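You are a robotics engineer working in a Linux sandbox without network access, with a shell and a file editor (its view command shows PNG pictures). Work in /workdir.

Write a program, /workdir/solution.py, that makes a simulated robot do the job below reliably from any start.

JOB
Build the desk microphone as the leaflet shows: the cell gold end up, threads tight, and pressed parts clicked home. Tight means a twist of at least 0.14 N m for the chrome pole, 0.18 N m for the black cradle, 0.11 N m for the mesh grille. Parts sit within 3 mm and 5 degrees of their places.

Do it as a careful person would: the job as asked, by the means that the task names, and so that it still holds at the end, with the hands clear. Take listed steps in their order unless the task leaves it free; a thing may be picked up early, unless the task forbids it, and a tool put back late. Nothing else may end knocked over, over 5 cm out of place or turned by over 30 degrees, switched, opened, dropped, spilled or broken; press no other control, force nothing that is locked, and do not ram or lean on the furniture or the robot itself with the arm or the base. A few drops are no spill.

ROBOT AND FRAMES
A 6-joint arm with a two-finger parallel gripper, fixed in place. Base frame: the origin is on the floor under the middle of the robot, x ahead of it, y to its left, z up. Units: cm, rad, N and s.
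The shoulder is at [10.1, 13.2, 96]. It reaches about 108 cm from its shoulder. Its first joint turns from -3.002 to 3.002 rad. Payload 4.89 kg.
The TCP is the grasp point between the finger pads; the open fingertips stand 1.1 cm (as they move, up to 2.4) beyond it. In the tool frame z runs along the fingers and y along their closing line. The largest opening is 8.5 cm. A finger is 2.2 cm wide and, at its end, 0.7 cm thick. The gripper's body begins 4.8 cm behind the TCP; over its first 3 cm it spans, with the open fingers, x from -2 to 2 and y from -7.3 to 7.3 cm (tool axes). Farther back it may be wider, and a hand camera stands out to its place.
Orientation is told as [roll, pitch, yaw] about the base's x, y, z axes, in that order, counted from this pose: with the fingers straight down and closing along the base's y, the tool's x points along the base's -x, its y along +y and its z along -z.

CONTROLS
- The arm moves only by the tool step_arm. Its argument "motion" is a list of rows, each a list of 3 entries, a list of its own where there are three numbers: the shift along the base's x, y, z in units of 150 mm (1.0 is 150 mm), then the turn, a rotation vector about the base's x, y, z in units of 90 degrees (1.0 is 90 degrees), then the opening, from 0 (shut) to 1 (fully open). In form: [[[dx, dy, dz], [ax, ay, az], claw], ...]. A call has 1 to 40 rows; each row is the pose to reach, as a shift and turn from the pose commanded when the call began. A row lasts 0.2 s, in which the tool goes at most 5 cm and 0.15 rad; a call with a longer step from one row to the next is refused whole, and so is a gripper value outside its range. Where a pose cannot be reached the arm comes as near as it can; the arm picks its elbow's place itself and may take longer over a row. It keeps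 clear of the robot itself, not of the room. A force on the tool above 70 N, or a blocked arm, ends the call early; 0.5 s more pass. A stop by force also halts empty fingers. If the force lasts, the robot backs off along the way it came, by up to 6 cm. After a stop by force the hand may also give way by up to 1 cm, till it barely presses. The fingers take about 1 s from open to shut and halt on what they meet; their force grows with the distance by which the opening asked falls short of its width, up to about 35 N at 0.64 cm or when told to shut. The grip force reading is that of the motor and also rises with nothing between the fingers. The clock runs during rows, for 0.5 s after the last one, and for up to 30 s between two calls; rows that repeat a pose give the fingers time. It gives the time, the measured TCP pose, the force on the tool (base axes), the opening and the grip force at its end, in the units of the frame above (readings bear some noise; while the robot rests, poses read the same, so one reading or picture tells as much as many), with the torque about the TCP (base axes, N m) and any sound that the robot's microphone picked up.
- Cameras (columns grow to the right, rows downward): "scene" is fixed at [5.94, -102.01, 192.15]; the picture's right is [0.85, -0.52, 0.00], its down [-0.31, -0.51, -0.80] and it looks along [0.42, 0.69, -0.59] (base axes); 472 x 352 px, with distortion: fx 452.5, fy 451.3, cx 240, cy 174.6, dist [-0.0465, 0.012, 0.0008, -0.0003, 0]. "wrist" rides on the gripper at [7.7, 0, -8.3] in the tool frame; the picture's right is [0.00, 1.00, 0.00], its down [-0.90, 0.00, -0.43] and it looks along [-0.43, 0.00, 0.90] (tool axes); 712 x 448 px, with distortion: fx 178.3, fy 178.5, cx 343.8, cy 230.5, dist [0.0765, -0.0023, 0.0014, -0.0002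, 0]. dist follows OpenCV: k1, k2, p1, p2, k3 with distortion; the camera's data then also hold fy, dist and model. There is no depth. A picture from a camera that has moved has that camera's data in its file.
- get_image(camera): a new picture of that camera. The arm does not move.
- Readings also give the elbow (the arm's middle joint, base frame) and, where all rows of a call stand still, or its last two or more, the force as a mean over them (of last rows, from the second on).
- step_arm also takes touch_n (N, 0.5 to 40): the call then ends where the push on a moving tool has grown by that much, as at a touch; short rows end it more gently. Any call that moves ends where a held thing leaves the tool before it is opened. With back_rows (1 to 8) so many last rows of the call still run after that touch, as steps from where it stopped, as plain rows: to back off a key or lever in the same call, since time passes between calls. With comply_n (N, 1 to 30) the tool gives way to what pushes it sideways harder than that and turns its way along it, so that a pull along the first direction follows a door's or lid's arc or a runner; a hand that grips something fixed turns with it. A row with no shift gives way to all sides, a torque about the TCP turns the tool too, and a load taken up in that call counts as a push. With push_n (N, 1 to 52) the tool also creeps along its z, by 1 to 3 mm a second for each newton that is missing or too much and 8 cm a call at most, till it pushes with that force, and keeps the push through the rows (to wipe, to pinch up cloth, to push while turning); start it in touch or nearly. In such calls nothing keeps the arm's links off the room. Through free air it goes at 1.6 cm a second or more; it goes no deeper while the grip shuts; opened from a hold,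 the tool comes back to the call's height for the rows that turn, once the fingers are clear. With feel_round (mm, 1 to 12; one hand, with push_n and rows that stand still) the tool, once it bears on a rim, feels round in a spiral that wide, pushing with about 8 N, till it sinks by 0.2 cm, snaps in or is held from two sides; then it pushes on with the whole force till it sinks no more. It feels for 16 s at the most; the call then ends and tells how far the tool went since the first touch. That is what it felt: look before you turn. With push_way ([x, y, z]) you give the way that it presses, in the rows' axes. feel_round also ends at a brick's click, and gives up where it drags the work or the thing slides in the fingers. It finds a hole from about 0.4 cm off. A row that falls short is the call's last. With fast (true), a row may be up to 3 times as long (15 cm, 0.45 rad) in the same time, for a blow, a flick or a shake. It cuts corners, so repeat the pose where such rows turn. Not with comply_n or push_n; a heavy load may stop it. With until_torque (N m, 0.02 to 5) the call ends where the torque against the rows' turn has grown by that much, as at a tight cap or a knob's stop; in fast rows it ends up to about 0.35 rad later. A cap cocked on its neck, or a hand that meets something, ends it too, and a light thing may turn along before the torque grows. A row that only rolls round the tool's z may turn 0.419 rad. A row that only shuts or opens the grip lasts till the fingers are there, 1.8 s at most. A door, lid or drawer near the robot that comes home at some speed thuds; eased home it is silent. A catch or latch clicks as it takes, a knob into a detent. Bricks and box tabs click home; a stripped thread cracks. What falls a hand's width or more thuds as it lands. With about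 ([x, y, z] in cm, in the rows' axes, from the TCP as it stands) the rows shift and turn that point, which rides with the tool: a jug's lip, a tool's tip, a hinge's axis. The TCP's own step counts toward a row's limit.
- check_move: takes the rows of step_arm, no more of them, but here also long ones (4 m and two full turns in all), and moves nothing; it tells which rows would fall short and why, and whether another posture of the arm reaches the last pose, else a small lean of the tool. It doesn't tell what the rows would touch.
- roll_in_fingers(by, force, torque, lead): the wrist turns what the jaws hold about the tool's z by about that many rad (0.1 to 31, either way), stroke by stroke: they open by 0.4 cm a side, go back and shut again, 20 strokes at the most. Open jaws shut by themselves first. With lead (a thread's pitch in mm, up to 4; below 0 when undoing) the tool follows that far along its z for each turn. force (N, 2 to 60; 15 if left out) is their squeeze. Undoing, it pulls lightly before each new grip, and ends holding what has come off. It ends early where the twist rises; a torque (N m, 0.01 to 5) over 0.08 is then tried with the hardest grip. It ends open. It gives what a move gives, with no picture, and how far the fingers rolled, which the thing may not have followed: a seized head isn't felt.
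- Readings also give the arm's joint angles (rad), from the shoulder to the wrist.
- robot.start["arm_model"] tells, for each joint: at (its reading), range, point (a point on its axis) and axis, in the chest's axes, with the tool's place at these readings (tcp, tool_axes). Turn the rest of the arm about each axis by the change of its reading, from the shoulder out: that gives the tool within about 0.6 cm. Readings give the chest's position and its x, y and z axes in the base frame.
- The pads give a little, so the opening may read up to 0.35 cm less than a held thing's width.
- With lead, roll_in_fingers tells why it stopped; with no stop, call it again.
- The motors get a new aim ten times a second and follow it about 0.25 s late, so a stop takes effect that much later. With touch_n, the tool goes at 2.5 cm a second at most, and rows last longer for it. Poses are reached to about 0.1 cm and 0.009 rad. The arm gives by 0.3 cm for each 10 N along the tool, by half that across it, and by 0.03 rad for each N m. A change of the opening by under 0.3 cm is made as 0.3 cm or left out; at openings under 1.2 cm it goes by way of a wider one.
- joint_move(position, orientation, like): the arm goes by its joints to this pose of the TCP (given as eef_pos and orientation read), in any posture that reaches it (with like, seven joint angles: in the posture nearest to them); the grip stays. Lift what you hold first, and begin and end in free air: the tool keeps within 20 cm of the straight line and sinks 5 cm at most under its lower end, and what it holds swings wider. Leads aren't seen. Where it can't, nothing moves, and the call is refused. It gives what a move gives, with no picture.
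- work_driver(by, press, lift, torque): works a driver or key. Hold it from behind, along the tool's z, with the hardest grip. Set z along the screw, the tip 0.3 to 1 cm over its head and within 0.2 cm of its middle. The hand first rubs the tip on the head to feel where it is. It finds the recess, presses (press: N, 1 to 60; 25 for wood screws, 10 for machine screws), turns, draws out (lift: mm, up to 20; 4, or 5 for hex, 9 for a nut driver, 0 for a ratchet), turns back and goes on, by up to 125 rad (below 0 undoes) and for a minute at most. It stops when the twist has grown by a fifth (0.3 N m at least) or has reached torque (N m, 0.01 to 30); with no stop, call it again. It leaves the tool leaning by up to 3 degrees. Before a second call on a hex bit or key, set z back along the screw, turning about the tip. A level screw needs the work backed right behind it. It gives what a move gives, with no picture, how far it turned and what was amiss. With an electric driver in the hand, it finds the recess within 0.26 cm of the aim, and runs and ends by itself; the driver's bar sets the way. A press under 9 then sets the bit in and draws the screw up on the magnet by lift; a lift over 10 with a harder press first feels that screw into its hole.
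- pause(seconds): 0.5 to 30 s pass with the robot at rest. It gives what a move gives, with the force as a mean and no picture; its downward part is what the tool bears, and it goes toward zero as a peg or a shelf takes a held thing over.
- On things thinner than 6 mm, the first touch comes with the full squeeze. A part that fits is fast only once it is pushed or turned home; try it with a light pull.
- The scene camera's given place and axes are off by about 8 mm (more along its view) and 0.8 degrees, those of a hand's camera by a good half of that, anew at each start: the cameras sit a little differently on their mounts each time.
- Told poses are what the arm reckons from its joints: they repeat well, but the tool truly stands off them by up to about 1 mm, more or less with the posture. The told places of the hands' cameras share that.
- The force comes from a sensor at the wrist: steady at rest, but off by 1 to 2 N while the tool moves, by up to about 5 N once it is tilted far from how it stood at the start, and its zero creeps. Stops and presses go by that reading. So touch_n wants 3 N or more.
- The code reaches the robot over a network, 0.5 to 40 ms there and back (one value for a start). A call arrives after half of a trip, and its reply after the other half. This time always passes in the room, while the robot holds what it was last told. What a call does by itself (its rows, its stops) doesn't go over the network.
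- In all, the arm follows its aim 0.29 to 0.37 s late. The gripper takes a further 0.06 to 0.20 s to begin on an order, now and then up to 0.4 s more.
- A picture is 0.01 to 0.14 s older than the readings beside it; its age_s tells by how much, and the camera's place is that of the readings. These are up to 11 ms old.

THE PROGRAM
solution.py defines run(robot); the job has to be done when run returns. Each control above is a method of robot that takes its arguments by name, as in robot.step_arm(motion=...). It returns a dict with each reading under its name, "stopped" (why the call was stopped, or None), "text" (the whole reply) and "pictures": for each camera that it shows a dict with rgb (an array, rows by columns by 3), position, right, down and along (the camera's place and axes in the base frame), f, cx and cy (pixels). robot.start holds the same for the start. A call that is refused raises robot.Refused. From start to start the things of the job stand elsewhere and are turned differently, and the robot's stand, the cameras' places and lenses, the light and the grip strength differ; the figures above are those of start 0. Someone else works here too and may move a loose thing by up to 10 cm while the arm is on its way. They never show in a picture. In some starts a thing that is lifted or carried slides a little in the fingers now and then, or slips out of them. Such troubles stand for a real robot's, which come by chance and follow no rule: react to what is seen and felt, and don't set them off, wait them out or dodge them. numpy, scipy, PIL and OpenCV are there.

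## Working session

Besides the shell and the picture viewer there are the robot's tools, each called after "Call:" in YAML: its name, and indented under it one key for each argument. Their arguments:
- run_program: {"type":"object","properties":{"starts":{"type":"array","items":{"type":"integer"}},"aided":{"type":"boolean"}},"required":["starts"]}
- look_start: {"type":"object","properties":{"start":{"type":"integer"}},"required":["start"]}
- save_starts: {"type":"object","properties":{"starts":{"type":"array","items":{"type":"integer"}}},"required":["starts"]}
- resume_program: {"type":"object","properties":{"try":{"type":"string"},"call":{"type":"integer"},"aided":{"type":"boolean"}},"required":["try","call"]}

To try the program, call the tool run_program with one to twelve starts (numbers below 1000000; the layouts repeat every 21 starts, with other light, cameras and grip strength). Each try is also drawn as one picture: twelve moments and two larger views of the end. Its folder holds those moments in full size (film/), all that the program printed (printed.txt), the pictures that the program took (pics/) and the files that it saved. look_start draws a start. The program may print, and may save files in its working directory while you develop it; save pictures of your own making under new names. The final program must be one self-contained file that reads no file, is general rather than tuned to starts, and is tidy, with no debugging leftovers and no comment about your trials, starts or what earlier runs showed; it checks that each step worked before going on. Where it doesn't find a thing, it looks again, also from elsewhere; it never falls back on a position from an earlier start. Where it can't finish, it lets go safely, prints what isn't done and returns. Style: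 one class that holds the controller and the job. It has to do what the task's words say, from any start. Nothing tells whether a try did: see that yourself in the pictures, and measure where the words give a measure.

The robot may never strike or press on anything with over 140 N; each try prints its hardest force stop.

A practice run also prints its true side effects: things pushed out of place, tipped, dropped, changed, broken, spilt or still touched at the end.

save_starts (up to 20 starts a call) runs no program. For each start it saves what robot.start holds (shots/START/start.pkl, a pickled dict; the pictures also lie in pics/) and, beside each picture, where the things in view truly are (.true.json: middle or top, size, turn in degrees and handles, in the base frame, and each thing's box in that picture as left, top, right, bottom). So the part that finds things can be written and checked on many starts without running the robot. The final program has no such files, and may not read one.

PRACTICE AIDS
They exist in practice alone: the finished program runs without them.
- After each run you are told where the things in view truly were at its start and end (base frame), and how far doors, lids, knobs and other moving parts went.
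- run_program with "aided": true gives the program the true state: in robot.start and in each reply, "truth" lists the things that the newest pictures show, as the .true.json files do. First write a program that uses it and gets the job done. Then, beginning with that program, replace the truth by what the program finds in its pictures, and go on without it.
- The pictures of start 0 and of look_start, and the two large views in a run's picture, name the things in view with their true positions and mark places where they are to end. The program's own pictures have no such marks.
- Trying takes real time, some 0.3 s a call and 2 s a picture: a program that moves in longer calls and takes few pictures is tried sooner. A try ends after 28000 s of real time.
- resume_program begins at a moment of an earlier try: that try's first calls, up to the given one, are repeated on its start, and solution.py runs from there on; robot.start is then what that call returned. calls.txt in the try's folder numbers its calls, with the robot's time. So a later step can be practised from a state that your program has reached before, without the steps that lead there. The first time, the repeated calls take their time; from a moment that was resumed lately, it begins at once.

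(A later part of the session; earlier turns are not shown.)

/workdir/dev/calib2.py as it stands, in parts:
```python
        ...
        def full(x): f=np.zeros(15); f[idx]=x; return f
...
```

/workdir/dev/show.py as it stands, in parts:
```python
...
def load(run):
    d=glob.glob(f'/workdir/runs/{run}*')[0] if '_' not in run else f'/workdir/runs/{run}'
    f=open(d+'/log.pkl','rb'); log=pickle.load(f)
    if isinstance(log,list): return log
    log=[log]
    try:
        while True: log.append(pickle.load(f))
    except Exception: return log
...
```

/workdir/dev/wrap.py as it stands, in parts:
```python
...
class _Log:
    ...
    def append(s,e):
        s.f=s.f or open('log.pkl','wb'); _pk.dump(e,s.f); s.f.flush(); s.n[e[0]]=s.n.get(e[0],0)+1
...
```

View /tmp/b.png

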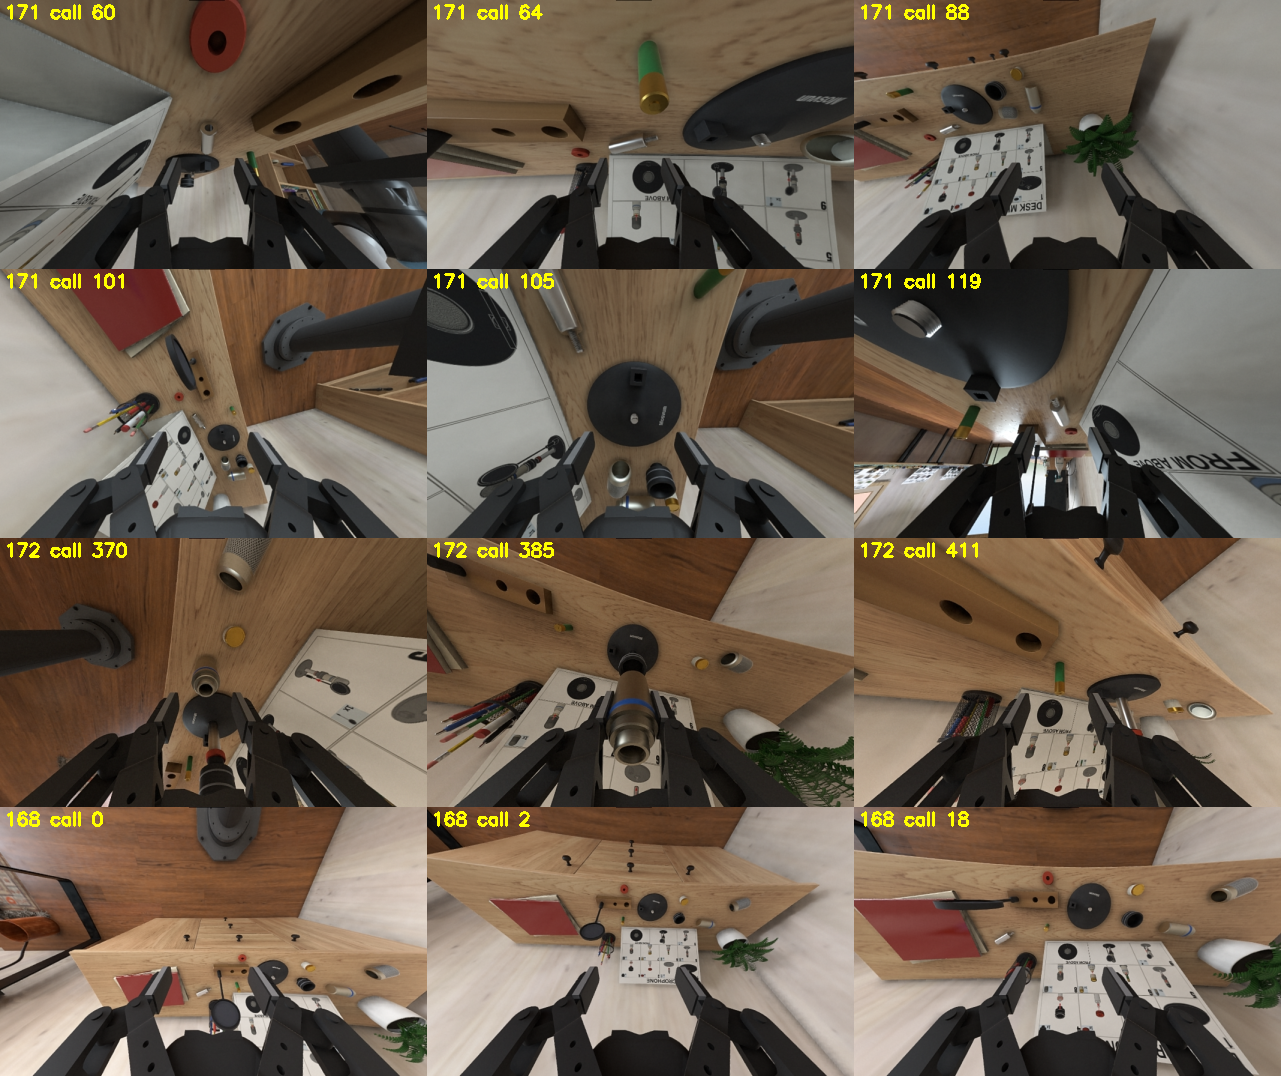

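```bash
cd /workdir; cat > dev/t74.py <<'EOF'
import glob,json,cv2,numpy as np
def pics(s):
    F=[f for _,f in sorted((int(f.split('/')[-1].split('_')[0]),f) for f in glob.glob(f'runs/040_start{s}/pics/*wrist.png'))][1:]
    K=[int(l.split()[0]) for l in open(f'runs/040_start{s}/calls.txt') if 'get_image' in l]; print(s,len(F),len(K))
    return list(zip(K,F))
def tile(s,k,f,at):
    j=json.load(open(f[:-3]+'json')); R=np.array([j['right'],j['down'],j['along']]); H=np.array([[j['f'],0,j['cx']],[0,j['fy'],j['cy']],[0,0,1]])
    g=np.mgrid[14:-14:300j,14:-14:300j].reshape(2,-1).T+at; P=(np.c_[g,np.full(len(g),81)]-j['position'])@R.T
    uv=cv2.projectPoints(P,np.zeros(3),np.zeros(3),H,np.array(j['dist'],float))[0].reshape(300,300,2).astype(np.float32)
    t=cv2.remap(cv2.imread(f),uv,None,cv2.INTER_LINEAR); cv2.putText(t,f'{s} call {k}',(4,18),0,.6,(0,255,255),2); return t
rows=[]
for s,at in ((171,(82,0)),(172,(82,0)),(168,(86,-14))):
    P=pics(s); tours=[i for i,(k,f) in enumerate(P) if i+7<len(P) and all(json.load(open(g[:-3]+'json'))['position'][2]>107 for _,g in P[i:i+8]) and abs(json.load(open(f[:-3]+'json'))['position'][2]-108)<.6]
    row=[tile(s,*P[i+5],at) for i in tours][:4]; rows.append(np.hstack(row+[np.zeros((300,300,3),np.uint8)]*(4-len(row))))
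cv2.imwrite('/tmp/b.png',np.vstack(rows))
EOF
python dev/t74.py
```

```text
171 132 132
172 110 110
168 114 114
```

View /tmp/b.png

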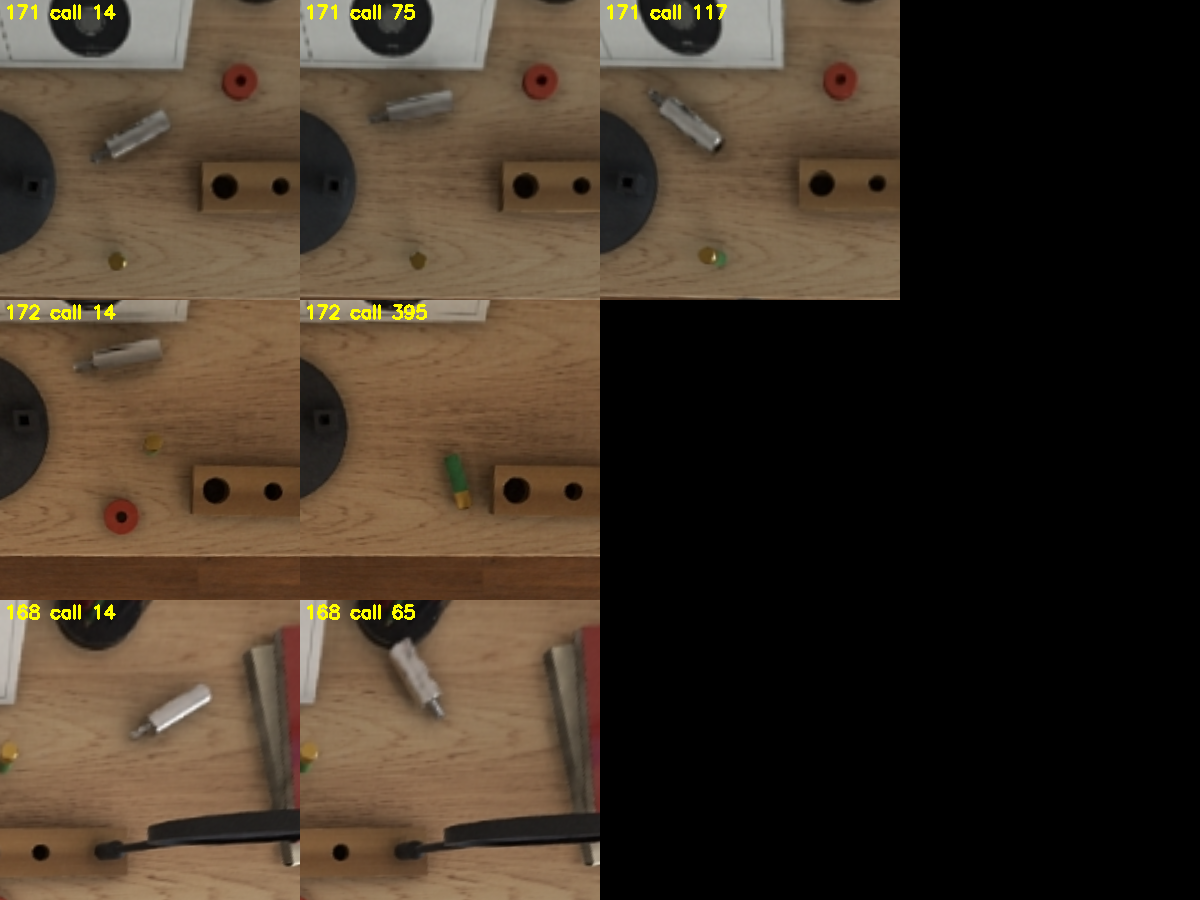

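```bash
cd /workdir; sed -n 19,56p runs/040_start168/calls.txt | tr '\n' ';'; cat > dev/t75.py <<'EOF'
import glob,cv2,numpy as np
s=168
F=[f for _,f in sorted((int(f.split('/')[-1].split('_')[0]),f) for f in glob.glob(f'runs/040_start{s}/pics/*wrist.png'))][1:]
K=[int(l.split()[0]) for l in open(f'runs/040_start{s}/calls.txt') if 'get_image' in l]
T=[]
for k,f in [p for p in zip(K,F) if 28<p[0]<55][-9:]:
    t=cv2.resize(cv2.imread(f),(427,269),interpolation=cv2.INTER_AREA); cv2.putText(t,f'call {k}',(4,18),0,.6,(0,255,255),2); T.append(t)
T+=[0*T[0]]*(-len(T)%3)
cv2.imwrite('/tmp/b.png',np.vstack([np.hstack(T[i:i+3]) for i in range(0,len(T),3)]))
EOF
python dev/t75.py
```

```text
19 66.6 s step_arm;20 66.7 s get_image;21 72.1 s step_arm;22 74.6 s step_arm;23 74.6 s get_image;24 80.2 s step_arm;25 85.3 s step_arm;26 85.3 s get_image;27 90.8 s step_arm;28 92.9 s step_arm;29 92.9 s get_image;30 98.0 s step_arm;31 98.0 s get_image;32 107.4 s step_arm;33 112.7 s step_arm;34 114.4 s step_arm;35 114.5 s get_image;36 120.1 s step_arm;37 125.0 s step_arm;38 125.0 s get_image;39 130.5 s step_arm;40 132.8 s step_arm;41 132.8 s get_image;42 138.8 s step_arm;43 144.1 s step_arm;44 148.4 s step_arm;45 148.4 s get_image;46 150.8 s step_arm;47 150.9 s get_image;48 153.3 s step_arm;49 153.3 s get_image;50 167.0 s step_arm;51 171.9 s step_arm;52 171.9 s get_image;53 180.6 s step_arm;54 185.3 s step_arm;55 185.3 s get_image;56 190.5 s step_arm;
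```

View /tmp/b.png

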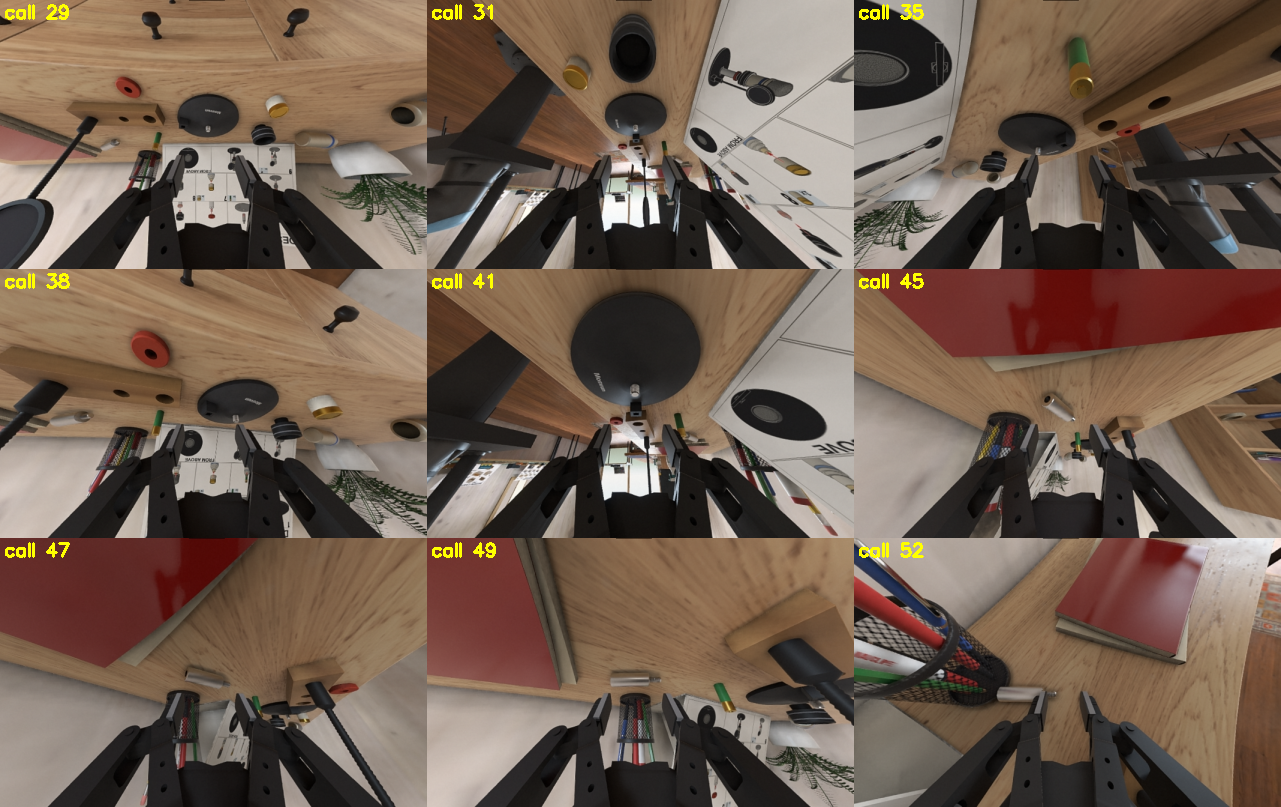

